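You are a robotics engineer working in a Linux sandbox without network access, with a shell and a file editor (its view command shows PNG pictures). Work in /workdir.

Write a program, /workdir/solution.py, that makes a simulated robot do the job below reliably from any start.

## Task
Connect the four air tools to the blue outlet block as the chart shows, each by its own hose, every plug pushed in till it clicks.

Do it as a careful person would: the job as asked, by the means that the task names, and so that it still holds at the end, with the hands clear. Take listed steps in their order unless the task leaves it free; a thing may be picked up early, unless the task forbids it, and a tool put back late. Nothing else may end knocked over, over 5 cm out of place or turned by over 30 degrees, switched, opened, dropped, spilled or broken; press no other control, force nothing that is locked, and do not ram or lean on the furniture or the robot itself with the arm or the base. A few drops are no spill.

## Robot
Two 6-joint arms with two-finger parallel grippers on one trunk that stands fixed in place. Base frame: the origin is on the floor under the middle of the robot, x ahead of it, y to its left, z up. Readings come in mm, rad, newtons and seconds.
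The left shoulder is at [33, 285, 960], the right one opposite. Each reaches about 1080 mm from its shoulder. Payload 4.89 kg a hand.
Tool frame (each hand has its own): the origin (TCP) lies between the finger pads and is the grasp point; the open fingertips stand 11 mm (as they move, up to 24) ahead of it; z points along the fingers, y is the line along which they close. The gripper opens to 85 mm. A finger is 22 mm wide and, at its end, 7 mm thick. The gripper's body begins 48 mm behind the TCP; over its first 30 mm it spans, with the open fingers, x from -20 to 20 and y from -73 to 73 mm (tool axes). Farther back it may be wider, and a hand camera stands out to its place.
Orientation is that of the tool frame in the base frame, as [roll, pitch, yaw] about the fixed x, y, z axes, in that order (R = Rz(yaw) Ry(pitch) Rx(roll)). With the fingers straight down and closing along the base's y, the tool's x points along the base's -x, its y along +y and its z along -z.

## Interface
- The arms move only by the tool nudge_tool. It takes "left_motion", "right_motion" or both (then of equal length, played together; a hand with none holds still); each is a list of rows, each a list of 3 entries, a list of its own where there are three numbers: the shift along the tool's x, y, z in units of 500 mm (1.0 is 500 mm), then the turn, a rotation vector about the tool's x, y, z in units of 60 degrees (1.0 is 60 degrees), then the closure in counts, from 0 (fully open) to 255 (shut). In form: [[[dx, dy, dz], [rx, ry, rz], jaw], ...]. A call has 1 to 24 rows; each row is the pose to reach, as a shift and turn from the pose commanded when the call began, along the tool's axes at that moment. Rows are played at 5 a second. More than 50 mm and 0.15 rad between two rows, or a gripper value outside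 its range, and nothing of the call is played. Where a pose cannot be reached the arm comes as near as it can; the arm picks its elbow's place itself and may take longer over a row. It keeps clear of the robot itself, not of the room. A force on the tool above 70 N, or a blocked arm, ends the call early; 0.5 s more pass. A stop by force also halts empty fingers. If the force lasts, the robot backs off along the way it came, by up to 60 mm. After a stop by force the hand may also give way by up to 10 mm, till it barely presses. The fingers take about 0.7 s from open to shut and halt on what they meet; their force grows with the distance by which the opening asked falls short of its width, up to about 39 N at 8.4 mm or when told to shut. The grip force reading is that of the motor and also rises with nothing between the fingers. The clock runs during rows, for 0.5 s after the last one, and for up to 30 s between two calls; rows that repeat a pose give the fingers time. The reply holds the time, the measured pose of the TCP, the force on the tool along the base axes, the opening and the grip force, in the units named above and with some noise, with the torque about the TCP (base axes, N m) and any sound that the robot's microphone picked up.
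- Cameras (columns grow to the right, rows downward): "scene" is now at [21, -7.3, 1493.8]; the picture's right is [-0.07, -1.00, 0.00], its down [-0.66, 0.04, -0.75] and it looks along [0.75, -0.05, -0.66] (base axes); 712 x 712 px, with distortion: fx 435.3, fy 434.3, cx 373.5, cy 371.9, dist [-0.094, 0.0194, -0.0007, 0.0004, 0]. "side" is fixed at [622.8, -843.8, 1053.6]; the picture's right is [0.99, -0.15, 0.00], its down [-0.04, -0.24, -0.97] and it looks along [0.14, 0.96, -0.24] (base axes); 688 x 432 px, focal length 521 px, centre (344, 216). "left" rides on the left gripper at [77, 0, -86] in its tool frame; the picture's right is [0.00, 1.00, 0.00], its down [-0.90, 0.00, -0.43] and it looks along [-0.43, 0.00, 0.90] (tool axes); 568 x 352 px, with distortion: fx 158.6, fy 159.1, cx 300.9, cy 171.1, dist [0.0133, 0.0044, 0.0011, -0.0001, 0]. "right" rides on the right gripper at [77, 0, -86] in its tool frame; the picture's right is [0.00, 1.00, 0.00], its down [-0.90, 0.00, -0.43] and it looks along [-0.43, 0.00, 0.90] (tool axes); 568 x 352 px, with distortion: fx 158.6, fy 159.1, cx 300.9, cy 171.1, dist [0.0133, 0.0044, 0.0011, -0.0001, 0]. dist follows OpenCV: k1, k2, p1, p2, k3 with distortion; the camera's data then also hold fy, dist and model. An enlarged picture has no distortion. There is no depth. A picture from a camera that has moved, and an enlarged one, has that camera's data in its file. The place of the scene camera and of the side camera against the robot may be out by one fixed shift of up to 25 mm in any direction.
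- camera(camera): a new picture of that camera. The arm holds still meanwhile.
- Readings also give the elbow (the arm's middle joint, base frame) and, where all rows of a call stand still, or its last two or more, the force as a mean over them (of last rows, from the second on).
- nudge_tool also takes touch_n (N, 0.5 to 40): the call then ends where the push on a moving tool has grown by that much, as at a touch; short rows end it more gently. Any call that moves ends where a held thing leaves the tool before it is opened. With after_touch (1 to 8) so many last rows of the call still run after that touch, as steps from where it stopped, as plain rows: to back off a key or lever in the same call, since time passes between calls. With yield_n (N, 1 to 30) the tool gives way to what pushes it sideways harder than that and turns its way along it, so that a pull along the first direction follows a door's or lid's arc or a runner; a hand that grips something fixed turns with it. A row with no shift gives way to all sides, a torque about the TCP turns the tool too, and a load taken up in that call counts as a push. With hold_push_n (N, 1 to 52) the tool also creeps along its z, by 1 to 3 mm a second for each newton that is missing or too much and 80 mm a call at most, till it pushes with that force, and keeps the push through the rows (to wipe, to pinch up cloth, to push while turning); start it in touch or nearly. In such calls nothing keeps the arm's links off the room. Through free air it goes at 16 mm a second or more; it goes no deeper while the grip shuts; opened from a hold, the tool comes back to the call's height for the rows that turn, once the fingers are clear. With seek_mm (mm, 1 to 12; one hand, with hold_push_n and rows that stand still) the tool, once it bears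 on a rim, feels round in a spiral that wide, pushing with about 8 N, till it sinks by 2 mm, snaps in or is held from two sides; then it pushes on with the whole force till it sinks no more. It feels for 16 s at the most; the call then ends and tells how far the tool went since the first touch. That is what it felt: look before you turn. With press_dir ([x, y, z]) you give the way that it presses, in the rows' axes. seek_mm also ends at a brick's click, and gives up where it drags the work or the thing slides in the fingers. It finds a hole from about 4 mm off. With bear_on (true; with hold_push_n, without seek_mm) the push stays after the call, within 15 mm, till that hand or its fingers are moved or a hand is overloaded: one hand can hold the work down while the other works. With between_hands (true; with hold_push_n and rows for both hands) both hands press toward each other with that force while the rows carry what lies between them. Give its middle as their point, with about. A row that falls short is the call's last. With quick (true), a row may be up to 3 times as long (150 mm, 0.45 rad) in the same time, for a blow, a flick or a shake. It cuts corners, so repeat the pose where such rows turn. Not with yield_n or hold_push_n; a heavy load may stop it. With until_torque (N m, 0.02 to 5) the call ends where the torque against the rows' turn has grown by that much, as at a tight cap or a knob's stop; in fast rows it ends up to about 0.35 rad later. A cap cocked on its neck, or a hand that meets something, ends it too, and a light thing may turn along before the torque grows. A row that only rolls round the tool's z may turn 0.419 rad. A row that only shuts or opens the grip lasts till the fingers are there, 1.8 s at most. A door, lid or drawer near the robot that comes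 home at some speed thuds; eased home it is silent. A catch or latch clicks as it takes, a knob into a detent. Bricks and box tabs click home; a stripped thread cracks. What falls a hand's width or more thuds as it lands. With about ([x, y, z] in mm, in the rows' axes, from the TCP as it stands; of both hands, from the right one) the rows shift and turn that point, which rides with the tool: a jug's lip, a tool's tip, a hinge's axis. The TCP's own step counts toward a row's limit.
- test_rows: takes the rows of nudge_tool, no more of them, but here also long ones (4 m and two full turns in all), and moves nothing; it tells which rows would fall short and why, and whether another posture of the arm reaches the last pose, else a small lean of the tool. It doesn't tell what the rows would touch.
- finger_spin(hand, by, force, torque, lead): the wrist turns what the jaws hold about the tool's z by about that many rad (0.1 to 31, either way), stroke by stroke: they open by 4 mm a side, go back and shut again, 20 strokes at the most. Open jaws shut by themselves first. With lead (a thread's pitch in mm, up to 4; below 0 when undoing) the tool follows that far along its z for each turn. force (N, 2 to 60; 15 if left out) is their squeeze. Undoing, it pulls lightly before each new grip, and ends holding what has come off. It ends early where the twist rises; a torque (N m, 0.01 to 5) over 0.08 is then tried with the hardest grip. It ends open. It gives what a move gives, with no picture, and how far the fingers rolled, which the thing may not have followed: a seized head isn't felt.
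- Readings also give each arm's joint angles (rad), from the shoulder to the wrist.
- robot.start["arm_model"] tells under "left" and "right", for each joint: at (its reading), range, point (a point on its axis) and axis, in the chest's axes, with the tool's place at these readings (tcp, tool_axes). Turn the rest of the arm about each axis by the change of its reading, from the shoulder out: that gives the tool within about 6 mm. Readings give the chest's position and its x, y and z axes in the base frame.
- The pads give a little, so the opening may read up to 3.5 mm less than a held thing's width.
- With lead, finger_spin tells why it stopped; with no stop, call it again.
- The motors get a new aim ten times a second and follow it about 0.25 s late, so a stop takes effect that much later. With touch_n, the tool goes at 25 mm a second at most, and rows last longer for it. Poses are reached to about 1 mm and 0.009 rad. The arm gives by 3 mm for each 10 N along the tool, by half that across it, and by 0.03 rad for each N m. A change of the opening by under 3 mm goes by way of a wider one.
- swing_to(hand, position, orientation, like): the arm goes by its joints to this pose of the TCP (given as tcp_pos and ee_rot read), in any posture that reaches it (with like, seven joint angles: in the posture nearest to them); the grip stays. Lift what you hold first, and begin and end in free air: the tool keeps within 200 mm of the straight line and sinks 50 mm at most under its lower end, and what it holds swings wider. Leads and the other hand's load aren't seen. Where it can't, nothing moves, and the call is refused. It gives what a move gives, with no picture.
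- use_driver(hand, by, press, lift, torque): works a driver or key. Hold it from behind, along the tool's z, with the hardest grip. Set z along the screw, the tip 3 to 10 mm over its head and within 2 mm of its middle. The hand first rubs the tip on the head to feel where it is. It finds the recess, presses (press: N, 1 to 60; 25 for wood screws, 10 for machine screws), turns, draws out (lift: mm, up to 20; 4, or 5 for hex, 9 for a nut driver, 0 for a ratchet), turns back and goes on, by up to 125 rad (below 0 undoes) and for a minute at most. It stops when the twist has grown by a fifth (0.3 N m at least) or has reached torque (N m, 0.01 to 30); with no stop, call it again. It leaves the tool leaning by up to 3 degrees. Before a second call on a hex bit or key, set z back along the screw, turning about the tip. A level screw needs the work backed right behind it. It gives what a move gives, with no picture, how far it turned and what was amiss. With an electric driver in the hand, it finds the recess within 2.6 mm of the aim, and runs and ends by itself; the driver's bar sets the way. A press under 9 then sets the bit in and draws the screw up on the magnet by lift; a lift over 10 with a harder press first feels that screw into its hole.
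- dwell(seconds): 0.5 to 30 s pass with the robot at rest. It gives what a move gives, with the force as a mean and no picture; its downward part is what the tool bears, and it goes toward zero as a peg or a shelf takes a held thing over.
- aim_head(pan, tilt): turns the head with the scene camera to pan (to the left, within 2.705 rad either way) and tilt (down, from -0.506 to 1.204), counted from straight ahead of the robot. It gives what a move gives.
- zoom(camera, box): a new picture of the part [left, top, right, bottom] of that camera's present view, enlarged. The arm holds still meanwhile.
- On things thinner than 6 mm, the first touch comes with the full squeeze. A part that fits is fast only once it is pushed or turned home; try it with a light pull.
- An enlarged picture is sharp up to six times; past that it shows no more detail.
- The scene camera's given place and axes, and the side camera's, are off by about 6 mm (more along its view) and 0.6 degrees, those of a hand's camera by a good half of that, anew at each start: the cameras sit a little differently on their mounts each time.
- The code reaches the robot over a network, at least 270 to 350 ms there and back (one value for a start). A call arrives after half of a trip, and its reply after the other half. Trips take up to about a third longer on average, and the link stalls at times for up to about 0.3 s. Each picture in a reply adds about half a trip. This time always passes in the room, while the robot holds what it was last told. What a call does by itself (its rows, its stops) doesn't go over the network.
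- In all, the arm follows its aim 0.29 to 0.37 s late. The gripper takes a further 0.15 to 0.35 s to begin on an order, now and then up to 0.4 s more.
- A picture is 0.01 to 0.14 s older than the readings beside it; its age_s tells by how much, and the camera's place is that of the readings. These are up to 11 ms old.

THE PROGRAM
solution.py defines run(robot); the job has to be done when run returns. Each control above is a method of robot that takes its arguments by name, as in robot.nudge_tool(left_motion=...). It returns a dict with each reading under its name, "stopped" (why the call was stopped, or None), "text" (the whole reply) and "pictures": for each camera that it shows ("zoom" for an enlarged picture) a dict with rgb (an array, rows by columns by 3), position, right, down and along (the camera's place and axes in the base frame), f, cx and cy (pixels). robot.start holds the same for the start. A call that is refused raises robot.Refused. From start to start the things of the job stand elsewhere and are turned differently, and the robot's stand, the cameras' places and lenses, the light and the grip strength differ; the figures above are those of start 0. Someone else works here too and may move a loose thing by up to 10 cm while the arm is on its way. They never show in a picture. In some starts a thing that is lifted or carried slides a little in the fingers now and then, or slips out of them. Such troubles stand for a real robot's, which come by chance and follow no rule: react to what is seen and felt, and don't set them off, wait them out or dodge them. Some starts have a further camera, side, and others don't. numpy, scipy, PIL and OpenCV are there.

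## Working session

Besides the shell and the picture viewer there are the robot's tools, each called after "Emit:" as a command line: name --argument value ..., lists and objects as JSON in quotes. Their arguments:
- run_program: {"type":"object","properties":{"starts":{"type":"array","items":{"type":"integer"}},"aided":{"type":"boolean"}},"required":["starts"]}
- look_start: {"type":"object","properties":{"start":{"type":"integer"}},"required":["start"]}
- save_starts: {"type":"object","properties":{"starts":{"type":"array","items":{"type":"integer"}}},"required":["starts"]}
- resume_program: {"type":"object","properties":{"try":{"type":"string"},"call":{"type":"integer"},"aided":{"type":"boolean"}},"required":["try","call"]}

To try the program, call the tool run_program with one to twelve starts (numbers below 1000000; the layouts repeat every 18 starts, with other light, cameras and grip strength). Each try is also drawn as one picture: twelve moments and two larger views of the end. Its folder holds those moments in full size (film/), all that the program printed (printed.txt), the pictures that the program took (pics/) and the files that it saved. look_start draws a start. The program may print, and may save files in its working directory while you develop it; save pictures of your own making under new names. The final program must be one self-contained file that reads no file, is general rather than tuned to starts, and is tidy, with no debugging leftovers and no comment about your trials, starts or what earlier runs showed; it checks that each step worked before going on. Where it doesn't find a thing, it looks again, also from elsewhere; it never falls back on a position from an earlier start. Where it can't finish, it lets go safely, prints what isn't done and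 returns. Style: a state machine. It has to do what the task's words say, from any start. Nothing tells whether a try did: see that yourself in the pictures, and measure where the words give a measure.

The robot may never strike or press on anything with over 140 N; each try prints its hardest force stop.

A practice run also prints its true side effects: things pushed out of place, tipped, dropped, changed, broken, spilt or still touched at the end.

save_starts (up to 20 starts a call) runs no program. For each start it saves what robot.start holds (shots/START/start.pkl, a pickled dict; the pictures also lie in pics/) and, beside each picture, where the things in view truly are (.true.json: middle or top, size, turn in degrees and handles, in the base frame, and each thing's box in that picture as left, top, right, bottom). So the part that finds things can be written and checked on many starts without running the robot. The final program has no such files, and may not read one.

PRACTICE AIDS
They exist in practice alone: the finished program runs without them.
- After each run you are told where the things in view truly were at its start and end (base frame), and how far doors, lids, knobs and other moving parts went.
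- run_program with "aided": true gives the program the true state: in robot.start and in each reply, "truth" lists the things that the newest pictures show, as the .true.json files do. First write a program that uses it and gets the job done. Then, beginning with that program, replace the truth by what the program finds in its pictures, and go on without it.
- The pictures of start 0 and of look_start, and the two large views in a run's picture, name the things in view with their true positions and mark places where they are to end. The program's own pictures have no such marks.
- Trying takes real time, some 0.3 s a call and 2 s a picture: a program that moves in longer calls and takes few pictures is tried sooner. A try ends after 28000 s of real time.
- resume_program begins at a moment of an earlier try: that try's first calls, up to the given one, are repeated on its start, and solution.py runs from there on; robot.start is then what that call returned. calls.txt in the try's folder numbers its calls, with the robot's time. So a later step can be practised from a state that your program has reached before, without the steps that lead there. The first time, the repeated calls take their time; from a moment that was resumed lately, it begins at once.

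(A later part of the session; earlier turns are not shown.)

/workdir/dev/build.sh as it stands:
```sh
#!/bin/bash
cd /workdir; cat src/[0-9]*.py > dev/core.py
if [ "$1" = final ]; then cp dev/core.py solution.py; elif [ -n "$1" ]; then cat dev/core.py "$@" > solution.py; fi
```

```bash
cd /workdir; cat src/40_chart.py src/50_hoses.py
```

```text
# ---------------------------------------------------------------------------------------
# The chart and the labels
# ---------------------------------------------------------------------------------------

def chart_bars(view):
    """The chart's coloured bars from the top down, as (colour, left pixel, right pixel); or None."""
    colours, choices = Colours(view.rgb), []
    for colour in HUE:
        mask = (colours.share(colour) > 0.45).astype(np.uint8)
        bars = []
        for outline in cv2.findContours(mask, cv2.RETR_EXTERNAL, cv2.CHAIN_APPROX_NONE)[0]:
            middle, sides, angle = cv2.minAreaRect(outline)
            length, width = max(sides), min(sides)
            if length > 30 and 6 * width < length < 30 * width and cv2.contourArea(outline) > 0.6 * length * width:
                turn = math.radians(angle if sides[0] > sides[1] else angle + 90)
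                half = heading_vector(turn)[:2] * math.copysign(length / 2, math.cos(turn))
                bars.append((colour, middle - half, middle + half))
        choices.append(bars)

    def unevenness(bars):
        ends = np.array([bar[1:] for bar in bars])
        return np.abs(np.diff(ends, 2, axis=0)).max() / math.dist(*ends[0])

    stacks = [sorted(bars, key=lambda bar: bar[1][1]) for bars in itertools.product(*choices)]
    return min((bars for bars in stacks if unevenness(bars) < 0.1), key=unevenness, default=None)


def word_shape(patch):
    """The dark lettering of a patch of plain ground, cut out and brought to one size; or None."""
    if min(patch.shape) < 8:
        return None
    ground, ink = np.percentile(patch, [85, 3])
    lettering = ramp(patch, ground, ink - 1e-3)
    rows = np.flatnonzero(lettering.mean(1) > 0.5 * np.percentile(lettering.mean(1), 85))
    if ink > 0.7 * ground or len(rows) < 5:
        return None
    lettering = lettering[rows[0]:rows[-1] + 1]
    columns = np.flatnonzero(lettering.max(0) > 0.55)
    if len(columns) < 10:
        return None
    shape = blur(cv2.resize(lettering[:, columns[0]:columns[-1] + 1], (96, 16), interpolation=cv2.INTER_AREA), 0.9)
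    return (shape - shape.mean()) / shape.std()


def biggest_patch(grey, mask, margin):
    """The part of grey within the biggest blob of mask, less a margin in parts of its height."""
    count, _, stats, _ = cv2.connectedComponentsWithStats(mask.astype(np.uint8))
    if count < 2:
        return grey[:0]
    left, top, width, height, _ = max(stats[1:], key=lambda stat: stat[2] * stat[3])
    edge = round(margin * height)
    return grey[top + edge:top + height - edge, left + edge // 2 + 1:left + width - edge // 2 - 1]


def chart_words(view, bars):
    """For each bar, the shapes of the words in the frames at its left and right ends."""
    grid = np.array([[(0, line), (1, line)] for line in range(len(bars))], float).reshape(-1, 2)
    to_pixels = cv2.findHomography(grid, np.array([bar[1:] for bar in bars]).reshape(-1, 2))[0]
    grey = view.rgb.astype(np.float32).mean(-1)
    words = []
    for line in range(len(bars)):
        words.append([])
        for low, high in ((-0.7, 0.04), (0.96, 1.95)):
            mesh = np.dstack(np.meshgrid(np.arange(low, high, 0.004), line + np.arange(-0.5, 0.5, 0.0125)))
            strip = cv2.remap(grey, cv2.perspectiveTransform(mesh, to_pixels).astype(np.float32), None, cv2.INTER_CUBIC)
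            paper = cv2.morphologyEx(strip, cv2.MORPH_CLOSE, np.ones((25, 25), np.uint8))
            inside = np.pad(strip > 0.84 * paper, 1, constant_values=True).astype(np.uint8)
            cv2.floodFill(inside, None, (0, 0), 0)
            words[-1].append(word_shape(biggest_patch(strip, inside[1:-1, 1:-1], 0.1)))
    return words


def label_word(view, row, coupler):
    """The shape of the word on the white label on top of a coupler's block or holder."""
    near, far, height, half = (19, 62, 77, 24.5) if coupler in OUTLETS else (34, 74, 61, 31)
    left, ahead = np.meshgrid(row.offsets[coupler] + np.arange(half, -half, -0.25), np.arange(far, near, -0.3))
    strip = view.sample(view.rgb.min(-1).astype(np.float32), row.point(ahead, left, height))
    white = strip > 0.8 * np.percentile(strip, 93)
    return word_shape(biggest_patch(strip, cv2.morphologyEx(white.astype(np.uint8), cv2.MORPH_OPEN, np.ones((3, 3))), 0.1))


def word_distance(one, other):
    """How unlike two words look, when their letters may differ in width."""
    cost = ((one.T[:, None] - other.T[None]) ** 2).mean(-1)
    total = np.full((len(cost) + 2,) * 2, np.inf)
    total[1, 1] = 0.0
    for i, line in enumerate(cost, start=2):
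        before = cost[max(i - 3, 0)]
        total[i, 2:] = 2 * line + np.minimum.reduce([total[i - 1, 1:-1], total[i - 1, :-2] + np.roll(line, 1),
                                                     total[i - 2, 1:-1] + before])
    return total[-1, -1] / len(cost) / 2


def pair_words(on_chart, on_labels):
    """For each word of the chart the number of its label; None unless one pairing is clearly the best."""
    if any(word is None for word in [*on_chart, *on_labels]):
        return None
    cost = np.array([[word_distance(word, label) for label in on_labels] for word in on_chart])
    lines = np.arange(len(cost))
    best, second = sorted(itertools.permutations(lines), key=lambda order: cost[lines, order].sum())[:2]
    clear = cost[lines, second].sum() - cost[lines, best].sum() > 0.03
    return best if clear and cost[lines, best].max() < 0.7 else None


def read_connections(chart_view, label_views, row):
    """For each hose colour its two couplers, the left one first; None if something can't be read."""
    bars = chart_bars(chart_view)
    if bars is None:
        return None
    words = chart_words(chart_view, bars)
    couplers = []
    for end, group in enumerate((OUTLETS, TOOLS)):
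        labels = [label_word(label_views[k], row, k) for k in group]
        order = pair_words([pair[end] for pair in words], labels)
        if order is None:
            return None
        couplers.append([group[k] for k in order])
    return {bar[0]: sorted(pair) for bar, *pair in zip(bars, *couplers)}


# ---------------------------------------------------------------------------------------
# Hoses and plugs
# ---------------------------------------------------------------------------------------

@dataclass
class Plug:
    """A plug's centre, the way its nose points, and how well the pictures bear that out (0 to 1)."""

    centre: np.ndarray
    yaw: float
    pitch: float = 0.0
    quality: float = 0.0

    @property
    def axis(self):
        return heading_vector(self.yaw, self.pitch)

    @property
    def seen(self):
        return self.quality > 0.4

    def points(self):
        return self.centre + np.outer(np.linspace(-CONE_BEHIND, SHOULDER_AHEAD + 3, 8), self.axis)


@dataclass
class Hose:
    """A hose's middle line, from plugs[0] to plugs[1], and the coupler that each nose is in, if any."""

    colour: str
    line: np.ndarray
    plugs: list
    seats: list

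    def from_end(self, end):
        """The same hose, with that end first."""
        return Hose(self.colour, self.line[::-1], self.plugs[::-1], self.seats[::-1]) if end else self

    @property
    def whole(self):
        return all(plug.seen for plug in self.plugs)


class Sight:
    """A view, with where the hoses' colours are in it."""

    def __init__(self, view):
        self.view = view
        self.colours = Colours(view.rgb)
        self.share = {colour: self.colours.share(colour) for colour in HUE}

    def clues(self, colour, row):
        """Two maps for a hose: how thick its colour lies, and odds that are above 0 on it and 0 where it may hide."""
        def grown(mask, width):
            return cv2.dilate(mask.astype(np.uint8), np.ones((width, width), np.uint8)) > 0

        fixtures = np.zeros(self.view.rgb.shape[:2], np.uint8)
        for box in row.boxes():
            outline = cv2.convexHull(self.view.project(row.point(*corners(*box))).round().astype(np.int32))
            cv2.fillConvexPoly(fixtures, outline, 1)
        share, scale = self.share[colour], self.view.scale(row.point(-100, 0, 0))
        if colour == "blue":  # The block is blue too, but darker.
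            share = np.where(grown(fixtures, 5), share * ramp(self.colours.light, 0.65, 0.9), share)
        kernel = np.ones((2 * round(15 * scale) + 1,) * 2)
        broad = grown(cv2.morphologyEx((share > 0.3).astype(np.uint8), cv2.MORPH_OPEN, kernel), 7)
        others = sum(self.share[other] for other in HUE if other != colour)
        hidden = np.where(fixtures, -0.7, np.where(grown(others > 0.4, 3), 0.0, -1.2))
        odds = np.maximum(-1.2 + 1.9 * ramp(blur(share, 1.0), 0.0, 0.8) ** 0.6, hidden)
        return blur(share * ~broad, 4 * scale), np.where(broad, 0.0, odds).astype(np.float32)


def boot_contrast(sights, colour, centres, yaws, pitches):
    """For plugs in these poses near one place, how well the boot fills this colour's outline (0 to 1)."""
    along = np.tile([-1.5, -4.0, -6.5, -9.0, -11.5, -15.0, -17.0, -19.0, -24.0], 2)[:, None]
    flank_side = np.repeat([1, -1], len(along) // 2)[:, None]
    radius = np.interp(-along, [CONE_BEHIND, BOOT_BEHIND], [PLUG_RADIUS, HOSE_RADIUS])
    round_rim = np.linspace(0.6, math.pi - 0.6, 7)[:, None]
    place, centre, axis = centres.mean(0), centres[:, None], heading_vector(yaws, pitches)[:, None]
    contrasts = []
    for sight in sights:
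        view, scale = sight.view, sight.view.scale(place)
        if view.shows(place):
            share, soft = blur(sight.share[colour], max(0.5, 0.8 * scale)), max(1.3, 1.3 / scale)
            side = np.cross(axis, unit(centre - view.origin))
            sine, side = np.maximum(np.linalg.norm(side, axis=-1, keepdims=True), 0.4), unit(side)
            flank = centre + along * axis + radius * flank_side * side
            rim = centre + PLUG_RADIUS * (np.cos(round_rim) * side + np.sin(round_rim) * np.cross(axis, side))
            contrasts.append(sum(
                weight * (view.sample(share, edge - soft * outward) - view.sample(share, edge + soft * outward)).mean(1)
                for edge, outward, weight in ((flank, flank_side * side, 0.65), (rim, axis / sine, 0.35))))
    return np.mean(contrasts, axis=0) if contrasts else np.zeros(len(centres))


def fit_plug(sights, colour, guess, spread, floor):
    """The plug near guess that suits the views best, found by drawing ever closer samples.

    spread is how far off the guess may be: along the plug, sideways, upward, in yaw and in pitch.
    """
    frame = np.array([heading_vector(guess.yaw), heading_vector(guess.yaw + math.pi / 2), UP])

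    def poses(offsets):
        return guess.centre + offsets[..., :3] @ frame, guess.yaw + offsets[..., 3], guess.pitch + offsets[..., 4]

    random = np.random.default_rng(0)
    middle, cover = np.zeros(5), np.diag(np.square(spread))
    for count in (1200, 500, 300, 250, 250, 250, 250):
        offsets = random.multivariate_normal(middle, cover, count)
        offsets[:, 2] = np.maximum(offsets[:, 2], floor + PLUG_RADIUS - guess.centre[2])
        merit = boot_contrast(sights, colour, *poses(offsets)) - 0.008 * np.square(offsets / spread).sum(1)
        best = offsets[np.argsort(-merit)[:25]]
        middle, cover = best.mean(0), 1.3 * np.cov(best.T) + np.diag(np.square(spread)) / 2500
    return Plug(*poses(middle), float(boot_contrast(sights, colour, *poses(middle[None]))[0]))


def plug_in_coupler(sights, row, colour, coupler):
    """The plug of this colour whose nose is in a coupler, or None."""
    home = Plug(row.point(-SHOULDER_AHEAD - 4, row.offsets[coupler], COUPLER_HEIGHT), row.yaw)
    plug = fit_plug(sights, colour, home, [6.0, 0.8, 0.8, 0.04, 0.06], row.bench)
    nose = plug.centre + NOSE_AHEAD * plug.axis - row.holes[coupler]
    return plug if plug.seen and nose @ row.axes[0] > -4 and np.abs(row.axes[1:] @ nose).max() < 5 else None


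def loose_plugs(sights, thick, row, colour, taken):
    """The plugs of this colour apart from those taken, the surest first.  They are sought where it lies thickest."""
    spots = row.point(*np.meshgrid(np.arange(-290, 110, 3.0), np.arange(-520, 520, 3.0), [7, 14, 23, 34])).reshape(-1, 3)
    values = np.array([sight.view.sample(image, spots, np.nan) for sight, image in zip(sights, thick)])
    promise = np.nansum(values, axis=0) / np.maximum(np.isfinite(values).sum(0), 2)
    yaws, plugs = np.arange(0, 2 * math.pi, 0.2), []
    for plug in taken:
        promise[np.linalg.norm(spots - plug.centre + 10 * plug.axis, axis=1) < 40] = 0.0
    while len(plugs) < 6 and promise.max() > 0.35 and len(taken) + sum(plug.quality > 0.55 for plug in plugs) < 2:
        spot = spots[promise.argmax()]
        centres = spot + 8 * heading_vector(yaws)
        best = boot_contrast(sights, colour, centres, yaws, 0.0).argmax()
        plugs.append(fit_plug(sights, colour, Plug(centres[best], yaws[best]), [4.0, 3.0, 4.0, 0.25, 0.12], row.bench))
        promise[np.linalg.norm((spots - spot) * [1, 1, 0.5], axis=1) < 22] = 0.0
    distinct = []
    for plug in sorted(plugs, key=lambda plug: -plug.quality):
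        if plug.seen and all(math.dist(plug.centre, other.centre) > 13 for other in taken + distinct):
            distinct.append(plug)
    return distinct


def follow(support, plug, floor, goals):
    """The line from a plug along its hose that gathers most support (a beam search); it ends at any of the goals."""
    bends = np.array(list(itertools.product([-0.7, -0.4, -0.22, -0.1, 0, 0.1, 0.22, 0.4, 0.7], [-0.6, -0.2, 0, 0.2, 0.6])))
    best = plug.centre - np.outer(TRACE_STEP * np.arange(4), plug.axis)
    lines, angles, scores, most = best[None], np.array([[plug.yaw + math.pi, -plug.pitch]]), np.zeros(1), 0.0
    for _ in range(round((HOSE_LENGTH + BOOT_BEHIND) / TRACE_STEP) + 2):
        parent = np.repeat(np.arange(len(lines)), len(bends))
        last, bend = lines[parent, -1], np.tile(bends, (len(lines), 1))
        angles = angles[parent] + bend
        lowest = np.arcsin(np.clip((floor + HOSE_RADIUS - last[:, 2]) / TRACE_STEP, -1.0, 0.5))
        angles[:, 1] = np.clip(angles[:, 1], lowest, 1.5)
        tips = last + TRACE_STEP * heading_vector(*angles.T)
        scores = (scores[parent] + (support(tips) + support((tips + last) / 2)) / 2
                  - np.square(bend) @ [2.5, 3.0] - 0.002 * (tips[:, 2] - floor) - 0.5)
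        order = np.argsort(-scores)[:2500]
        cells = np.round(tips[order] / 1.3).astype(np.int64) @ [1, 4000, 16000000]
        keep = order[np.sort(np.unique(cells, return_index=True)[1])[:200]]
        lines, angles = np.concatenate([lines[parent[keep]], tips[keep, None]], axis=1), angles[keep]
        doubled = np.linalg.norm(lines[:, :-3] - lines[:, -1:], axis=-1).min(1) < 7
        scores = scores[keep] - 3.0 * doubled
        leader = lines[scores.argmax()]
        if any(math.dist(leader[-1], goal) < 9 for goal in goals):
            return leader
        if scores.max() > most:
            best, most = leader, scores.max()
        elif scores.max() < most - 15:
            break
    return best


def find_hose(sights, row, colour, couplers):
    """Find a hose's plugs and trace it from one to the other; None if neither is seen."""
    thick, odds = zip(*(sight.clues(colour, row) for sight in sights))

    def support(points):
        return sum(sight.view.sample(image, points) for sight, image in zip(sights, odds))

    ends = [(plug, coupler) for coupler in couplers if (plug := plug_in_coupler(sights, row, colour, coupler))]
    ends += [(plug, None) for plug in loose_plugs(sights, thick, row, colour, [plug for plug, _ in ends])]
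    if not ends:
        return None
    plugs, seats = map(list, zip(*ends[:2]))
    line = follow(support, plugs[0], row.bench, [plug.centre - 4 * TRACE_STEP * plug.axis for plug in plugs[1:]])
    if len(plugs) == 1:
        step = line[-1] - line[-4]
        tip = Plug(line[-1], math.atan2(step[1], step[0]))
        return Hose(colour, line, [plugs[0], fit_plug(sights, colour, tip, [7.0, 3.0, 6.0, 0.3, 0.3], row.bench)], [*seats, None])
    back = follow(support, plugs[1], row.bench, line[len(line) // 3:])
    line = line[:np.linalg.norm(line - back[-1], axis=1).argmin() + 1] if len(back) > 5 else line
    bridge = np.linspace(line[-1], back[-1], round(math.dist(line[-1], back[-1]) / TRACE_STEP) + 1)
    return Hose(colour, np.vstack([line[:-1], bridge[:-1], back[::-1]]), plugs, seats)
```

```bash
cd /workdir; cat src/55_plan.py src/60_body.py
```

```text
# ---------------------------------------------------------------------------------------
# Planning
# ---------------------------------------------------------------------------------------

@dataclass
class Pose:
    """A place of the TCP.  The hand faces along yaw, its camera behind, its tips tilted ahead."""

    tcp: np.ndarray
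    yaw: float = 0.0
    tilt: float = 0.0

    @property
    def axes(self):
        """The tool's x, y and z axes, as rows."""
        along = heading_vector(self.yaw, self.tilt - math.pi / 2)
        across = heading_vector(self.yaw + math.pi / 2)
        return np.array([np.cross(across, along), across, along])

    def shifted(self, shift):
        return replace(self, tcp=self.tcp + shift)

    def at_height(self, z):
        return self.shifted((z - self.tcp[2]) * UP)

    def backed(self, distance):
        return self.shifted(-distance * self.axes[2])

    def toward(self, other, part):
        return Pose(self.tcp + part * (other.tcp - self.tcp), self.yaw + part * (other.yaw - self.yaw),
                    self.tilt + part * (other.tilt - self.tilt))


@dataclass
class Hold:
    """How a plug or hose sits in a hand: its place in the tool frame, and the tilt at which it is level."""

    hand: str
    place: np.ndarray
    tilt: float

    @classmethod
    def deepest(cls, hand, tilt, radius):
        """The hold in which the fingertips just reach what a thing of this radius lies on."""
        depth = TIP_AHEAD - radius
        offset = [2.0 + depth * math.sin(tilt), 0.0, -depth * math.cos(tilt) - PROFILE_X[0] * math.sin(tilt)]
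        return cls(hand, Pose(np.zeros(3), 0.0, tilt).axes @ offset, tilt)

    def pose_for(self, point, yaw, pitch=0.0):
        """The hand's pose that has the held thing at this point."""
        pose = Pose(point, wrap(yaw, -0.25 * SIDE[self.hand]), self.tilt + pitch)
        return pose.shifted(-self.place @ pose.axes)

    def plug_at(self, pose):
        return Plug(pose.tcp + self.place @ pose.axes, pose.yaw, pose.tilt - self.tilt)


@dataclass
class Task:
    """Take the first plug of a hose to its coupler; or, with a path, take it or its hose to a free place."""

    hose: Hose
    coupler: int
    hold: Hold
    grip: Pose
    by_plug: bool = True
    path: list = None

    @property
    def gap(self):
        return PLUG_GAP if self.by_plug else HOSE_GAP

    @property
    def in_mouth(self):
        """Whether the plug's nose is in the coupler already."""
        return self.hose.seats[0] is not None


def balls(points, radius):
    return np.column_stack([points, np.full(len(points), radius)])


def hose_balls(hose, skip=range(0)):
    """A hose and its plugs as balls (x, y, z, radius), but for some numbers along its line."""
    line = np.repeat(hose.line, 2, axis=0)
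    line = (line[1:] + line[:-1]) / 2
    parts = [balls(line[[k // 2 not in skip for k in range(len(line))]], HOSE_RADIUS)]
    parts += [balls(plug.points(), PLUG_RADIUS + 0.5)
              for plug, index in zip(hose.plugs, (0, len(hose.line) - 1)) if plug.seen and index not in skip]
    return np.vstack(parts)


def clearance(pose, gap, obstacles):
    """The room between these balls and a gripper that comes along its fingers to this pose."""
    local, radius = (obstacles[:, :3] - pose.tcp) @ pose.axes.T, obstacles[:, 3]
    height = TIP_AHEAD - local[:, 2]
    x = np.abs(local[:, 0]) - np.interp(height, PROFILE_HEIGHT, PROFILE_X)
    y = np.abs(local[:, 1]) - np.interp(height, PROFILE_HEIGHT, PROFILE_Y) - gap / 2
    return (np.maximum(np.hypot(np.maximum(x, 0), np.maximum(y, 0)), -height) - radius).min()


def settled(plug, bench):
    """The plug; level and on the bench, if the pictures say so as nearly as they can."""
    if plug.centre[2] < bench + PLUG_RADIUS + 4:
        return replace(plug, centre=np.r_[plug.centre[:2], bench + PLUG_RADIUS], pitch=0.0)
    return plug


class Planner:
    """Chooses what to do next with the hoses as they were last seen."""

    def __init__(self, row, shoulders, connections, hoses):
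        self.row, self.shoulders, self.connections, self.hoses = row, shoulders, connections, hoses
        self.solid = balls(row.solid(), 3.0)

    def reaches(self, hand, pose):
        along = pose.axes[2]
        wrist = pose.tcp - WRIST_BEHIND * along - self.shoulders[hand]
        swing = math.atan2(wrist[1], wrist[0]) + SIDE[hand] * math.asin(WRIST_ASIDE / math.hypot(*wrist[:2]))
        outward = heading_vector(swing)
        link = unit(np.cross(heading_vector(swing + math.pi / 2), along))
        arm = wrist - math.copysign(WRIST_LINK, link @ outward) * link
        return math.hypot(arm @ outward, arm[2]) < STRETCH and abs(pose.yaw - swing) < ROLL_LIMIT

    def others(self, hose):
        return [other for other in self.hoses if other.colour != hose.colour]

    def obstacles(self, hose, skip):
        return np.vstack([self.solid, hose_balls(hose, skip), *map(hose_balls, self.others(hose))])

    def coupler_for(self, hose):
        """The coupler for a hose's first plug: the one it is in, the one still free, or the one on its side."""
        couplers = self.connections[hose.colour]
        if hose.seats[0] is not None:
            return hose.seats[0]
        if hose.seats[1] is not None:
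            return next(k for k in couplers if k != hose.seats[1])
        first, last = self.row.local(hose.line[[0, -1]])[:, 1]
        return couplers[0] if first > last else couplers[1]

    def plug_holds(self, plug, coupler=None):
        """The holds in which one hand reaches this plug and that coupler, the handiest first."""
        left = plug.centre[1] + self.row.holes[coupler][1] if coupler is not None else plug.centre[1]
        for tilt, hand in itertools.product(TILTS, sorted(SIDE, key=lambda hand: -SIDE[hand] * left)):
            hold = Hold.deepest(hand, tilt, PLUG_RADIUS)
            poses = [hold.pose_for(plug.centre, plug.yaw, plug.pitch)]
            if coupler is not None:
                poses.append(hold.pose_for(self.row.holes[coupler], self.row.yaw))
            if all(self.reaches(hand, pose) and self.reaches(hand, pose.backed(70)) for pose in poses):
                yield hold

    def plug_grips(self, hose, coupler=None):
        """The holds and poses in which the fingers get at a hose's first plug."""
        plug = settled(hose.plugs[0], self.row.bench)
        obstacles = self.obstacles(hose, range(9))
        above = obstacles[obstacles[:, 2] > plug.centre[2] + 5]
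        nose = plug.centre[:2] + np.outer([SHOULDER_AHEAD, NOSE_AHEAD], plug.axis[:2])
        covered = cKDTree(above[:, :2]).query(nose)[0].min() < 6 and hose.seats[0] is None
        if plug.seen and abs(plug.pitch) < 0.5 and not covered:
            for hold in self.plug_holds(plug, coupler):
                grip = hold.pose_for(plug.centre, plug.yaw, plug.pitch)
                if clearance(grip, PLUG_GAP, obstacles) > 0.5:
                    yield hold, grip

    def hose_grips(self, hose):
        """The holds and poses in which the fingers get at a hose, each with its distance from the first plug."""
        for index in range(5, len(hose.line) - 12):
            way = unit(hose.line[index - 1] - hose.line[index + 1])
            point = hose.line[index] - UP * np.clip(hose.line[index, 2] - self.row.bench - HOSE_RADIUS, 0, 3)
            obstacles = self.obstacles(hose, range(index - 5, index + 6))
            hands = sorted(SIDE, key=lambda hand: -SIDE[hand] * point[1])
            for hand, turn in itertools.product(hands, (0.0, math.pi)):
                hold = Hold.deepest(hand, 0.0, HOSE_RADIUS)
                grip = hold.pose_for(point, math.atan2(way[1], way[0]) + turn)
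                if abs(way[2]) < 0.45 and self.reaches(hand, grip) and clearance(grip, HOSE_GAP, obstacles) > 2:
                    yield hold, grip, index * TRACE_STEP, turn

    def laying_path(self, hose, hold, grip, lead=0.0, turn=0.0):
        """The poses that lay a hose's first plug, held lead mm from it, at the freest place; or None."""
        row, trail, seated = self.row, min(lead, 120.0), hose.seats[1] is not None
        ahead, left = np.meshgrid(np.arange(-170, -59, 10.0), np.arange(-340, 341, 10.0))
        places = row.point(ahead, left, PLUG_RADIUS if lead == 0 else HOSE_RADIUS + 4).reshape(-1, 3)
        anchor = hose.line[-15] if seated else hose.line[-1]
        ways = unit((places - anchor) * [1, 1, 0])
        spots = places - trail * ways
        hoses = np.vstack([hose_balls(hose, range(len(hose.line) - 25)), *map(hose_balls, self.others(hose))])
        to_hoses, to_solid = cKDTree(hoses[:, :2]), cKDTree(self.solid[:, :2])
        span, carried = (np.linalg.norm(places - hose.line[end], axis=1) for end in (-1, 0))
        merit = (np.minimum(to_hoses.query(places[:, :2])[0], 55) + np.minimum(to_hoses.query(spots[:, :2])[0], 25)
                 + 0.5 * np.minimum(to_solid.query(places[:, :2])[0], 110) - 0.03 * carried
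                 + 0.3 * np.minimum(carried, 60) - 0.15 * np.maximum(np.abs(span - 400) - 40, 0))
        lift = np.clip(lead + 30, CARRY_HEIGHT, 140.0)
        tether = 0.93 * (HOSE_LENGTH + BOOT_BEHIND - lead)
        coupler = self.coupler_for(hose)
        for index in np.argsort(-merit):
            place, way, spot = places[index], ways[index], spots[index]
            yaw = math.atan2(way[1], way[0])
            points = [spot + (1.2 * trail + 15) * way + (lift - 7) * UP, spot + 0.3 * trail * way + 0.6 * lift * UP, spot]
            if seated and max(math.dist(point, hose.line[-6]) for point in points) > tether - 20:
                continue
            path = [hold.pose_for(point, yaw + turn) for point in points]
            if (row.local(np.array(points))[:, 0].max() < -45 and all(self.reaches(hold.hand, pose) for pose in path)
                    and any(self.plug_holds(Plug(place, yaw), coupler))):
                return [*self.way_out(grip, path[0].tcp[2]), *path]
        return None

    def way_out(self, grip, z):
        """The poses that lift a hand from this grip to z and bring it in front of the couplers."""
        ahead = max(self.row.local(grip.tcp)[0] + 55, 0.0) * self.row.axes[0]
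        lifted = grip.backed(max(self.row.bench + CARRY_HEIGHT + 17 - grip.tcp[2], 10.0))
        return [lifted, lifted.shifted(-ahead).at_height(z)]

    def connection(self, hose):
        coupler = self.coupler_for(hose)
        return next((Task(hose, coupler, hold, grip) for hold, grip in self.plug_grips(hose, coupler)), None)

    def relocation(self, hose, spurned):
        """A task that frees a hose's first plug, passing over so many stretches of the hose first."""
        grips = itertools.chain(((hold, grip, 0.0, 0.0) for hold, grip in self.plug_grips(hose)), self.hose_grips(hose))
        task, nearest = None, 0.0
        for hold, grip, lead, turn in grips:
            path = self.laying_path(hose, hold, grip, lead, turn) if lead >= nearest else None
            if path:
                task = Task(hose, self.coupler_for(hose), hold, grip, lead == 0, path)
                spurned, nearest = spurned - 1, lead + 25
                if spurned < 0:
                    break
        return task

    def cost(self, hose):
        """How little it is the turn of a hose's first plug."""
        if hose.seats != [None, None]:
            return -300.0
        row, cost = self.row, 0.0
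        high, low = row.offsets[self.connections[hose.colour]]
        for other in self.others(hose):
            apart, nearest = cKDTree(hose.line[:, :2]).query(other.line[:, :2])
            cost += 40 * np.any((apart < 7) & (other.line[:, 2] > hose.line[nearest, 2] + 1.5) & (other.seats == [None, None]))
            cost += 20 * sum(seat is None and low - 35 < row.local(plug.centre)[1] < high + 35
                             for plug, seat in zip(other.plugs, other.seats))
        for ahead, left, _ in row.local(hose.line[[0, -1]]):
            cost -= (25 + max(-150 - ahead, 0)) * (abs(left) < 250)
        return cost + 0.1 * (HOSE_LENGTH - math.dist(row.holes[self.coupler_for(hose)], hose.line[-1]))

    def next_task(self, clicked, setbacks):
        """The best task, given the finished couplers and how often each other one was tried; or None."""
        choices = []
        for hose in (hose.from_end(end) for hose in self.hoses for end in (0, 1)):
            coupler = self.coupler_for(hose)
            if coupler not in clicked:
                tries, loose = setbacks[coupler], hose.seats[0] is None
                task = self.connection(hose) if tries % 4 < 3 or not loose else None
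                cost = self.cost(hose) + 120 * (task is None) + 70 * tries + 150 * (not hose.whole)
                choices.append((cost, hose, task, loose, tries))
        for _, hose, task, loose, tries in sorted(choices, key=lambda choice: choice[0]):
            if task is None and loose:
                task = self.relocation(hose, tries // 2 % 3)
            if task:
                return task
        return None


# ---------------------------------------------------------------------------------------
# Arms and cameras
# ---------------------------------------------------------------------------------------

class Body:
    """The robot's arms and cameras, driven by poses in the base frame."""

    def __init__(self, robot):
        self.robot = robot
        self.reading = start = robot.start
        self.sounds = ""
        self.wide = {name: View.of(picture) for name, picture in start["pictures"].items()}
        self.mount = {name: np.zeros(6) for name in self.wide}
        self.gap_asked = dict.fromkeys(SIDE, FULL_GAP)
        self.aim = {hand: Pose(np.zeros(3)) for hand in SIDE}
        self.aim_axes, self.lens, self.shoulders = {}, {}, {}
        for hand in SIDE:
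            self.take_over(hand)
            tcp, axes = self.measured(hand)
            self.lens[hand] = (axes @ (self.wide[hand].origin - tcp), self.wide[hand].axes @ axes.T)
            self.shoulders[hand] = (np.array(start["chest position"])
                                    + np.array(start["arm_model"][hand]["point"][0]) @ start["chest axes"])

    def call(self, name, **arguments):
        reply = getattr(self.robot, name)(**arguments)
        if "left_tcp_pos" in reply:
            self.reading = reply
        self.sounds += str(reply.get("heard") or "")
        return reply

    def measured(self, hand):
        """The TCP and the tool's axes (rows) as last read."""
        axes = Rotation.from_euler("xyz", self.reading[hand + "_ee_rot"]).as_matrix().T
        return np.array(self.reading[hand + "_tcp_pos"], float), axes

    def pose(self, hand):
        tcp, axes = self.measured(hand)
        yaw = wrap(math.atan2(axes[1, 1], axes[1, 0]) - math.pi / 2, self.aim[hand].yaw)
        return Pose(tcp, yaw, math.atan2(axes[2] @ heading_vector(yaw), -axes[2, 2]))

    def take_over(self, hand):
        """Count further moves from where the hand is measured to be."""
        self.aim[hand], self.aim_axes[hand] = self.pose(hand), self.measured(hand)[1]

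    def force(self, hand):
        return np.array(self.reading.get(hand + "_mean force", self.reading[hand + "_force"]), float)

    def gap(self, hand):
        return float(self.reading[hand + "_finger_gap"])

    def move(self, paths, step=45.0, wait=0, rest=0, gaps=None, **options):
        """Wait some rows, move the hands through lists of poses, rest some rows.  False if stopped early."""
        self.gap_asked.update(gaps or {})
        plans = {}
        for hand, path in paths.items():
            last = self.aim[hand]
            plans[hand] = [last] * wait
            for goal in path:
                angle = math.hypot(goal.yaw - last.yaw, goal.tilt - last.tilt)
                count = max(1, math.ceil(max(math.dist(goal.tcp, last.tcp) / step, angle / 0.14)))
                plans[hand] += [last.toward(goal, (k + 1) / count) for k in range(count)]
                last = goal
        total = max(map(len, plans.values())) + rest
        for first in range(0, total, 24):
            motions = {}
            for hand, plan in plans.items():
                poses = [plan[min(k, len(plan) - 1)] for k in range(first, min(total, first + 24))]
                motions[hand + "_motion"] = [self.row_for(hand, pose) for pose in poses]
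                self.aim[hand], self.aim_axes[hand] = poses[-1], poses[-1].axes
            if self.call("nudge_tool", **motions, **options)["stopped"]:
                for hand in paths:
                    self.take_over(hand)
                return False
        return True

    def row_for(self, hand, pose):
        axes = self.aim_axes[hand]
        shift = axes @ (pose.tcp - self.aim[hand].tcp) / 500
        turn = Rotation.from_matrix(axes @ pose.axes.T).as_rotvec() / math.radians(60)
        closure = np.interp(self.gap_asked[hand], [0, 13.3, 27, 35, FULL_GAP], [255, 215, 175, 150, 0])
        return [shift.tolist(), turn.tolist(), round(closure)]

    def settle(self, hand, goal):
        """Go to a pose nearby, taking out what earlier moves have left undone.  True if there."""
        for _ in range(3):
            tcp, axes = self.measured(hand)
            if math.dist(tcp, goal.tcp) < 1.2 and np.abs(axes - goal.axes).max() < 0.02:
                break
            self.take_over(hand)
            self.move({hand: [goal]}, step=6.0, rest=1)
        return math.dist(self.measured(hand)[0], goal.tcp) < 2.5

    def push_along(self, hand, way, tare):
        """How hard the hand pushes along a way; below 0 if it pulls."""
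        return (tare - self.force(hand)) @ way

    def press(self, hand, way, tare, low, high):
        """Shift the hand along a way till its push is between low and high.  True if it is."""
        for _ in range(4):
            push = self.push_along(hand, way, tare)
            if low < push < high:
                return True
            self.move({hand: [self.aim[hand].shifted(way * ((low + high) / 2 - push) / STIFFNESS)]}, step=1.5, rest=2)
        return low < self.push_along(hand, way, tare) < high

    def camera_pose(self, hand, eye, yaw, tilt):
        """The pose that has the hand's camera at this point."""
        pose = Pose(eye, yaw, tilt)
        return pose.shifted(-self.lens[hand][0] @ pose.axes)

    def look(self, camera):
        self.wide[camera] = View.of(self.call("camera", camera=camera)["pictures"][camera])
        return self.wide[camera].remounted(self.mount[camera])

    def zoom(self, camera, box):
        """An enlarged picture of at least this box, as far as the camera's field goes."""
        size = self.wide[camera].size
        box = np.clip(np.reshape(box, (2, 2)), 0, size)
        half = size * np.clip(((box[1] - box[0]) / size).max(), 1 / 6, 0.98) / 2
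        middle = np.clip(box.mean(0), half, size - half)
        reply = self.call("zoom", camera=camera, box=[round(v) for v in (*(middle - half), *(middle + half))])
        return View.of(reply["pictures"]["zoom"]).remounted(self.mount[camera])

    def zoom_on(self, camera, points):
        """An enlarged picture that holds these points."""
        view = self.wide[camera]
        if camera in SIDE:
            (tcp, axes), (offset, lens_axes) = self.measured(camera), self.lens[camera]
            view = replace(view, origin=tcp + offset @ axes, axes=lens_axes @ axes)
        pixels = view.remounted(self.mount[camera]).project(np.reshape(points, (-1, 3)))
        return self.zoom(camera, [pixels.min(0), pixels.max(0)])

    def zoom_round(self, camera, point, reach):
        return self.zoom_on(camera, point + corners(*[(-reach, reach)] * 2, (0,)).T)
```

```bash
cd /workdir; cat src/70_job.py
```

```text
# ---------------------------------------------------------------------------------------
# The job
# ---------------------------------------------------------------------------------------

class Job:
    """The state machine.  Each state is a method that returns the next state, or None at the end."""

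    MOST_TASKS = 45

    # Where a camera looks at the couplers from: how far to its side it aims, the hand's yaw and tilt,
    # the camera's distance and rise (degrees), and half the width that it takes in.
    CALIBRATION_VIEWS = [(130, 0, 35, 270, 38, 150), (170, 45, 20, 200, 50, 90),
                         (170, 0, 0, 180, 60, 110), (170, -45, 20, 200, 50, 90)]
    # Where a camera looks at the hoses from, in the row's frame, and the hand's tilt (degrees).
    SURVEY_VIEWS = [(-150, 195, 300, 0), (-330, 300, 260, 25)]
    # How these places change when a look is repeated.
    OTHER_PLACES = [(0, 0, 0), (-30, 45, 30), (20, -20, 70), (-60, 10, 110)]

    def __init__(self, robot):
        self.body = Body(robot)
        self.row = self.connections = self.planner = None
        self.task = self.target = self.tare = None
        self.calibrated, self.views = False, []
        self.clicked = set()
        self.looks, self.setbacks = Counter(), Counter()
        self.tasks = 0

    def run(self):
        state = self.find_row
        while state:
            try:
                state = state()
            except self.body.robot.Refused as refusal:
                print("Refused:", refusal)
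                state = None if state == self.finish else self.finish

    def again(self, state, most):
        """The same state once more, or the end if it has had that many looks."""
        self.looks[state.__name__] += 1
        return state if self.looks[state.__name__] < most else self.finish

    # Finding things ----------------------------------------------------------------------

    def find_row(self):
        """Find the outlet block with the head's camera, and from it the row of couplers."""
        body, look = self.body, self.looks["find_row"]
        body.move({hand: [self.parked(hand)] for hand in SIDE})
        if look:
            body.call("aim_head", pan=[0.0, 0.3, -0.3][look % 3], tilt=[0.72, 0.55, 0.9][look // 3])
        for box in block_candidates(body.look("scene")):
            view = body.zoom("scene", box + [-8, -14, 8, 8])
            self.row = row_from_outlets(view)
            if self.row:
                return self.read_chart
        return self.again(self.find_row, 9)

    def read_chart(self):
        """Read the chart and the labels: with the head's camera, and failing that with the hands'."""
        body, row, look = self.body, self.row, self.looks["read_chart"]
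        if look >= 2 and not self.calibrated:
            return self.calibrate
        labels = {}
        for group in (TOOLS[:2], OUTLETS, TOOLS[2:]):
            left = row.offsets[group]
            camera = self.viewpoint(look, row.point(-90, left.mean(), 230), 15)
            view = body.zoom_on(camera, row.point(*corners((0, 80), (left.max() + 50, left.min() - 50), (30, 80))))
            labels.update(dict.fromkeys(group, view))
        camera = self.viewpoint(look, row.point(-220, 120 * (-1) ** look, 260), 50)
        half = 330 + 60 * (look % 2)
        chart = body.zoom_on(camera, row.point(*corners((120, 300), (-half, half), (30, 260))))
        self.connections = read_connections(chart.upright(), labels, row)
        if self.connections is None:
            return self.again(self.read_chart, 6)
        print("Couplers for each hose, counted from the left:", self.connections)
        return self.survey if self.calibrated else self.calibrate

    def viewpoint(self, look, eye, tilt):
        """The head's camera for the first two looks; after that a hand's, brought to this eye point."""
        if look < 2:
            return "scene"
        hand = "left" if eye[1] > 0 else "right"
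        self.travel(hand, self.body.camera_pose(hand, eye + 20 * (look - 2) * UP, self.row.yaw, math.radians(tilt)))
        return hand

    def calibrate(self):
        """Fit the row and the hand cameras' mounts to the holes, seen from several sides."""
        body, row = self.body, self.row
        change = self.OTHER_PLACES[self.looks["calibrate"]]
        for left, yaw, tilt, distance, rise, half in self.CALIBRATION_VIEWS:
            poses = {}
            for hand, side in SIDE.items():
                heading = row.yaw + side * math.radians(yaw)
                eye = (row.point(change[0], side * (left + abs(change[1])), COUPLER_HEIGHT)
                       - distance * heading_vector(heading, -math.radians(rise)))
                poses[hand] = [body.camera_pose(hand, eye, heading, math.radians(tilt))]
            body.move(poses, rest=2)
            for hand, side in SIDE.items():
                box = corners((-15, 15), (side * left - half, side * left + half), (25, 60))
                self.views.append((hand, body.zoom_on(hand, row.point(*box))))
        sightings = match_holes(row, self.views)
        for tolerance in (3.0, 0.8, 0.8):
            if min(sum(sighting[0] == hand for sighting in sightings) for hand in SIDE) < 7:
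                return self.again(self.calibrate, 3)
            fitted, mounts, errors = adjust(row, sightings)
            sightings = list(itertools.compress(sightings, errors < tolerance))
        self.row, self.calibrated = fitted, True
        body.mount.update(mounts)
        return self.survey if self.connections else self.read_chart

    def survey(self):
        """Look at all the hoses from four places."""
        body, row = self.body, self.row
        change = self.OTHER_PLACES[self.looks["survey"] % len(self.OTHER_PLACES)]
        sights = []
        for *place, tilt in self.SURVEY_VIEWS:
            ahead, left, height = np.add(place, change)
            body.move({hand: [body.camera_pose(hand, row.point(ahead, side * left, height), row.yaw, math.radians(tilt))]
                       for hand, side in SIDE.items()}, rest=1, gaps=dict.fromkeys(SIDE, FULL_GAP))
            for hand, side in SIDE.items():
                sights.append(Sight(body.zoom_on(hand, row.point(*corners((-240, 20), (-side * 50, side * 470), (0,))))))
        hoses = [find_hose(sights, row, colour, couplers) for colour, couplers in self.connections.items()]
        self.planner = Planner(row, body.shoulders, self.connections, [hose for hose in hoses if hose])
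        return self.choose

    def choose(self):
        """Pick the next task.  Where a hose wasn't seen whole, look from elsewhere first."""
        hoses = self.planner.hoses
        home = {seat for hose in hoses for seat, plug in zip(hose.seats, hose.plugs)
                if seat is not None and self.row.local(plug.centre)[0] > -SHOULDER_AHEAD - 2.5}
        for hose in hoses:
            if hose.whole:
                self.clicked -= set(self.connections[hose.colour]) - home
        if len(self.clicked & home) == len(COUPLER_OFFSETS) or self.tasks == self.MOST_TASKS:
            return self.finish
        doubtful = sum(hose.whole or None not in hose.seats for hose in hoses) < len(self.connections)
        if doubtful and self.looks["survey"] == 0:
            return self.again(self.survey, 5)
        self.task = self.planner.next_task(self.clicked, self.setbacks)
        if self.task is None:
            return self.again(self.survey, 5)
        self.looks["survey"] = 0
        self.tasks += 1
        return self.approach

    # Handling a plug ---------------------------------------------------------------------

    def approach(self):
        """Hover over the plug or hose, and see that it still lies there."""
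        body, task, row = self.body, self.task, self.row
        hand, colour = task.hold.hand, task.hose.colour
        if not self.travel(hand, task.grip.backed(55), task.gap):
            return self.fail("the hand met something on its way")
        self.target = expected = task.hold.plug_at(task.grip)
        sight = Sight(body.zoom_round(hand, expected.centre, 42))
        if not task.by_plug:
            across = expected.centre + np.outer(np.arange(-3, 4), task.grip.axes[1])
            there = sight.view.sample(sight.share[colour], across).max() > 0.5
            return self.take if there else self.fail("it isn't where it was")
        plug = fit_plug([sight], colour, expected, [3.0, 2.5, 0.5, 0.12, 0.02], row.bench)
        if not plug.seen or math.dist(plug.centre, expected.centre) > 6:
            return self.fail("the plug isn't where it was")
        if not task.in_mouth:
            self.target = replace(expected, centre=np.r_[plug.centre[:2], expected.centre[2]], yaw=plug.yaw)
            task.grip = task.hold.pose_for(self.target.centre, plug.yaw, expected.pitch)
        return self.take

    def take(self):
        """Go down over the plug or hose till the fingertips feel the bench, and close them."""
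        body, task = self.body, self.task
        hand = task.hold.hand
        self.tare = body.force(hand)
        body.take_over(hand)
        body.move({hand: [task.grip, task.grip.shifted(-2.5 * UP)]}, step=5.0, touch_n=8.0)
        if body.measured(hand)[0][2] > task.grip.tcp[2] + 2.5:
            return self.fail("the fingers landed on something")
        if body.push_along(hand, -UP, self.tare) > 4:
            body.press(hand, -UP, self.tare, -1.0, 4.0)
        body.move({hand: [body.aim[hand]]}, rest=2, gaps={hand: 0.0})
        if not self.holding():
            return self.fail("the fingers didn't close on it alone")
        tcp, axes = body.measured(hand)
        task.hold = replace(task.hold, place=axes @ (self.target.centre + 0.7 * UP - tcp) * [1, 0, 1])
        return self.lay_down if task.path else self.push if task.in_mouth else self.carry

    def holding(self):
        low, high = (12.0, 17.5) if self.task.by_plug else (1.5, 7.5)
        return low < self.body.gap(self.task.hold.hand) < high

    def before_hole(self, distance):
        """The pose that has the held plug's nose this far in front of its hole."""
        centre = self.row.holes[self.task.coupler] - (NOSE_AHEAD + distance) * self.row.axes[0]
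        return self.task.hold.pose_for(centre + 0.3 * UP, self.row.yaw)

    def carry(self):
        """Lift the plug and bring it in front of its coupler."""
        body, task = self.body, self.task
        goal = self.before_hole(STAND_OFF)
        above = self.before_hole(STAND_OFF + 4).shifted((CARRY_HEIGHT - COUPLER_HEIGHT) * UP)
        path = [*self.planner.way_out(task.grip, above.tcp[2]), above, above.toward(goal, 0.7), goal]
        arrived = body.move({task.hold.hand: path}, step=25.0, rest=1)
        if not self.holding():
            return self.fail("the plug slipped out")
        return self.line_up if arrived else self.fail("the hand met something on its way")

    def line_up(self):
        """See how the plug sits in the fingers, and set its nose before the hole."""
        body, task = self.body, self.task
        hand = task.hold.hand
        pose = body.pose(hand)
        expected = task.hold.plug_at(pose)
        sight = Sight(body.zoom_round(hand, expected.centre, 32))
        plug = fit_plug([sight], task.hose.colour, expected, [2.0, 0.7, 1.0, 0.03, 0.04], self.row.bench)
        if not plug.seen or math.dist(plug.centre, expected.centre) > 5:
            return self.put_back("the plug has shifted in the fingers")
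        task.hold = replace(task.hold, place=pose.axes @ (plug.centre - pose.tcp))
        self.tare = body.force(hand)
        return self.push if body.settle(hand, self.before_hole(5)) else self.put_back("the coupler is out of reach")

    def push(self):
        """Push the plug in till it snaps; if it bears on the rim instead, feel for the hole."""
        body, task, way = self.body, self.task, self.row.axes[0]
        hand, body.sounds = task.hold.hand, ""
        depth = (self.before_hole(-19).tcp - body.aim[hand].tcp) @ way
        body.move({hand: [body.aim[hand].shifted(depth * way)]}, step=1.8, touch_n=26.0)
        if "snap" not in body.sounds and self.holding() and not task.in_mouth:
            body.move({hand: [body.aim[hand]]}, rest=2, hold_push_n=26.0, seek_mm=6.0,
                      press_dir=(body.aim_axes[hand] @ way).tolist())
            body.take_over(hand)
        if not self.holding():
            return self.fail("the plug slipped out")
        return self.try_pull if "snap" in body.sounds or task.in_mouth else self.put_back("the plug didn't snap in")

    def try_pull(self):
        """Pull lightly on the plug; if it stays in, let it go."""
        body, hand, way = self.body, self.task.hold.hand, self.row.axes[0]
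        body.press(hand, way, self.tare, -2.0, 8.0)
        seated = body.measured(hand)[0]
        held = body.press(hand, way, self.tare, -6.5, -1.8)
        if not held or "pop" in body.sounds or (seated - body.measured(hand)[0]) @ way > 3:
            return self.put_back("the plug came out again")
        self.clicked.add(self.task.coupler)
        print(f"The {self.task.hose.colour} hose has clicked into coupler {self.task.coupler}.")
        return self.withdraw

    def put_back(self, why):
        """Draw the held plug back from the coupler, to lay it down and take it afresh."""
        body, task = self.body, self.task
        print(f"The {task.hose.colour} hose: {why}.")
        task.grip = self.before_hole(STAND_OFF + 8)
        body.move({task.hold.hand: [task.grip]}, step=6.0)
        rest = task.hold.pose_for(self.row.point(-75, self.row.offsets[task.coupler], PLUG_RADIUS), self.row.yaw)
        task.path = self.planner.laying_path(task.hose, task.hold, task.grip) or [rest.backed(50), rest]
        return self.lay_down

    def lay_down(self):
        """Carry what the hand holds along the task's path, and set it on the bench."""
        body, task = self.body, self.task
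        hand, (*way, high, spot) = task.hold.hand, task.path
        self.setbacks[task.coupler] += 1
        body.move({hand: [*way, high]}, step=22.0)
        body.move({hand: [spot]}, step=5.0, touch_n=6.0)
        return self.withdraw

    def fail(self, why):
        print(f"The {self.task.hose.colour} hose: {why}.")
        self.setbacks[self.task.coupler] += 1
        return self.withdraw

    def withdraw(self):
        """Open the fingers a little and lift the hand clear."""
        self.let_go(self.task.hold.hand)
        return self.survey

    def finish(self):
        """Take the hands away, and say what is left undone."""
        if self.task:
            self.let_go(self.task.hold.hand)
        self.body.move({hand: [self.parked(hand)] for hand in SIDE}, gaps=dict.fromkeys(SIDE, FULL_GAP))
        if self.planner is None:
            print("Nothing is connected: the couplers or the chart could not be made out.")
        for colour, couplers in (self.connections or {}).items():
            missing = sorted(set(couplers) - self.clicked)
            print(f"The {colour} hose " + (f"is NOT in couplers {missing}." if missing else "is connected."))

    # Moves that several states share -----------------------------------------------------

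    def parked(self, hand):
        return Pose(self.body.shoulders[hand] + [500.0, 40.0 * SIDE[hand], 130.0])

    def travel(self, hand, goal, gap=FULL_GAP):
        """Bring an empty hand to a pose from above, while the other one makes room."""
        other = next(name for name in SIDE if name != hand)
        above = goal.at_height(max(goal.tcp[2], self.row.bench + TRAVEL_HEIGHT))
        return self.body.move({hand: [above, goal], other: [self.parked(other)]}, rest=1, gaps={hand: gap})

    def let_go(self, hand):
        body = self.body
        shut = body.gap_asked[hand] == 0
        lifted = body.aim[hand].backed(30)
        body.move({hand: [lifted, lifted.at_height(max(lifted.tcp[2], self.row.bench + TRAVEL_HEIGHT))]}, step=25.0,
                  wait=5 * shut, gaps={hand: max(self.task.gap, body.gap(hand) + 8)} if shut else None)


def run(robot):
    Job(robot).run()
```

```bash
cd /workdir; python - <<'E'
p='src/55_plan.py'; s=open(p).read()
s=s.replace("anchor = hose.line[-15] if seated else hose.line[-1]","anchor = hose.line[-15:][0] if seated else hose.line[-1]")
s=s.replace("math.dist(point, hose.line[-6])","math.dist(point, hose.line[-6:][0])")
open(p,'w').write(s)
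E
echo "Job.MOST_TASKS=18" >> dev/log.py; cd dev; ./build.sh dev/log.py; python -c "import ast;ast.parse(open('/workdir/solution.py').read())"
```

```text
(no output)
```

Emit:
run_program --starts '[21,22]'

```text
start 21: the program ran to its end; ended at 455 s after 215 calls; force stops 0; side effects: none; picture: runs/009_start21/film.png
truly, at the start (base frame, mm): yellow air hose middle [748.0, -201.0, 744.0]; yellow plug middle [687.0, 30.0, 747.0], turned -164.0 degrees; yellow plug middle [801.0, -435.0, 747.0], turned 16.0 degrees; blue air hose middle [601.0, -171.0, 743.0]; blue plug middle [596.0, 68.0, 747.0], turned 31.0 degrees; blue plug middle [607.0, -411.0, 747.0], turned 105.0 degrees; red air hose middle [781.0, 72.0, 748.0]; red plug middle [846.0, 302.0, 747.0], turned 160.0 degrees; red plug middle [718.0, -159.0, 748.0], turned -26.0 degrees; green air hose middle [735.0, -133.0, 743.0]; green plug middle [745.0, 104.0, 747.0], turned 171.0 degrees; green plug middle [697.0, -369.0, 747.0], turned -176.0 degrees
truly, at the end (base frame, mm): yellow air hose middle [690.0, -90.0, 766.0]; yellow plug middle [771.0, 70.0, 785.0], turned 92.0 degrees; yellow plug middle [770.0, -166.0, 785.0], turned 178.0 degrees; blue air hose middle [673.0, -172.0, 763.0]; blue plug middle [771.0, -115.0, 785.0], turned 21.0 degrees; blue plug middle [770.0, -314.0, 786.0], turned -15.0 degrees; red air hose middle [709.0, -7.0, 766.0]; red plug middle [771.0, 135.0, 784.0], turned 89.0 degrees; red plug middle [770.0, -65.0, 786.0], turned -83.0 degrees; green air hose middle [693.0, -117.0, 765.0]; green plug middle [771.0, -15.0, 785.0], turned -12.0 degrees; green plug middle [771.0, -250.0, 785.0], turned -179.0 degrees; scrap tray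 middle [788.0, -600.0, 755.0], turned -90.0 degrees
clicked 8 tasks 11 setbacks {3: 1, 2: 1} real 631

start 22: the program ran to its end; ended at 751 s after 346 calls; force stops 0; side effects: al blue plug a on the floor; al blue plug b on the floor; picture: runs/009_start22/film.png
truly, at the start (base frame, mm): yellow air hose middle [667.0, -77.0, 745.0]; yellow plug middle [643.0, 159.0, 748.0], turned -75.0 degrees; yellow plug middle [653.0, -316.0, 747.0], turned 169.0 degrees; blue air hose middle [636.0, 5.0, 743.0]; blue plug middle [682.0, 241.0, 747.0], turned 69.0 degrees; blue plug middle [599.0, -232.0, 747.0], turned 89.0 degrees; red air hose middle [752.0, 25.0, 743.0]; red plug middle [784.0, 263.0, 747.0], turned 77.0 degrees; red plug middle [735.0, -213.0, 747.0], turned 115.0 degrees; green air hose middle [689.0, -49.0, 744.0]; green plug middle [604.0, 172.0, 747.0], turned -68.0 degrees; green plug middle [722.0, -282.0, 747.0], turned -8.0 degrees
truly, at the end (base frame, mm): yellow air hose middle [672.0, -15.0, 780.0]; yellow plug middle [771.0, 120.0, 785.0], turned -91.0 degrees; yellow plug middle [769.0, -114.0, 784.0], turned -110.0 degrees; blue air hose middle [601.0, -129.0, 6.0]; blue plug middle [424.0, -200.0, 7.0], turned 88.0 degrees; blue plug middle [595.0, 49.0, 7.0], turned 43.0 degrees; red air hose middle [628.0, 56.0, 745.0]; red plug middle [770.0, 184.0, 785.0], turned 12.0 degrees; red plug middle [524.0, -3.0, 662.0], turned 127.0 degrees; green air hose middle [666.0, -65.0, 761.0]; green plug middle [770.0, 36.0, 785.0], turned -73.0 degrees; green plug middle [770.0, -200.0, 785.0], turned -105.0 degrees; clamp flange middle [748.0, -750.0, 861.0], turned -90.0 degrees; scrap tray middle [788.0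, -550.0, 755.0], turned -90.0 degrees; clogged brush middle [748.0, -750.0, 844.0], turned -90.0 degrees
clicked 6 tasks 18 setbacks {1: 5, 7: 4, 3: 3} real 1097
```

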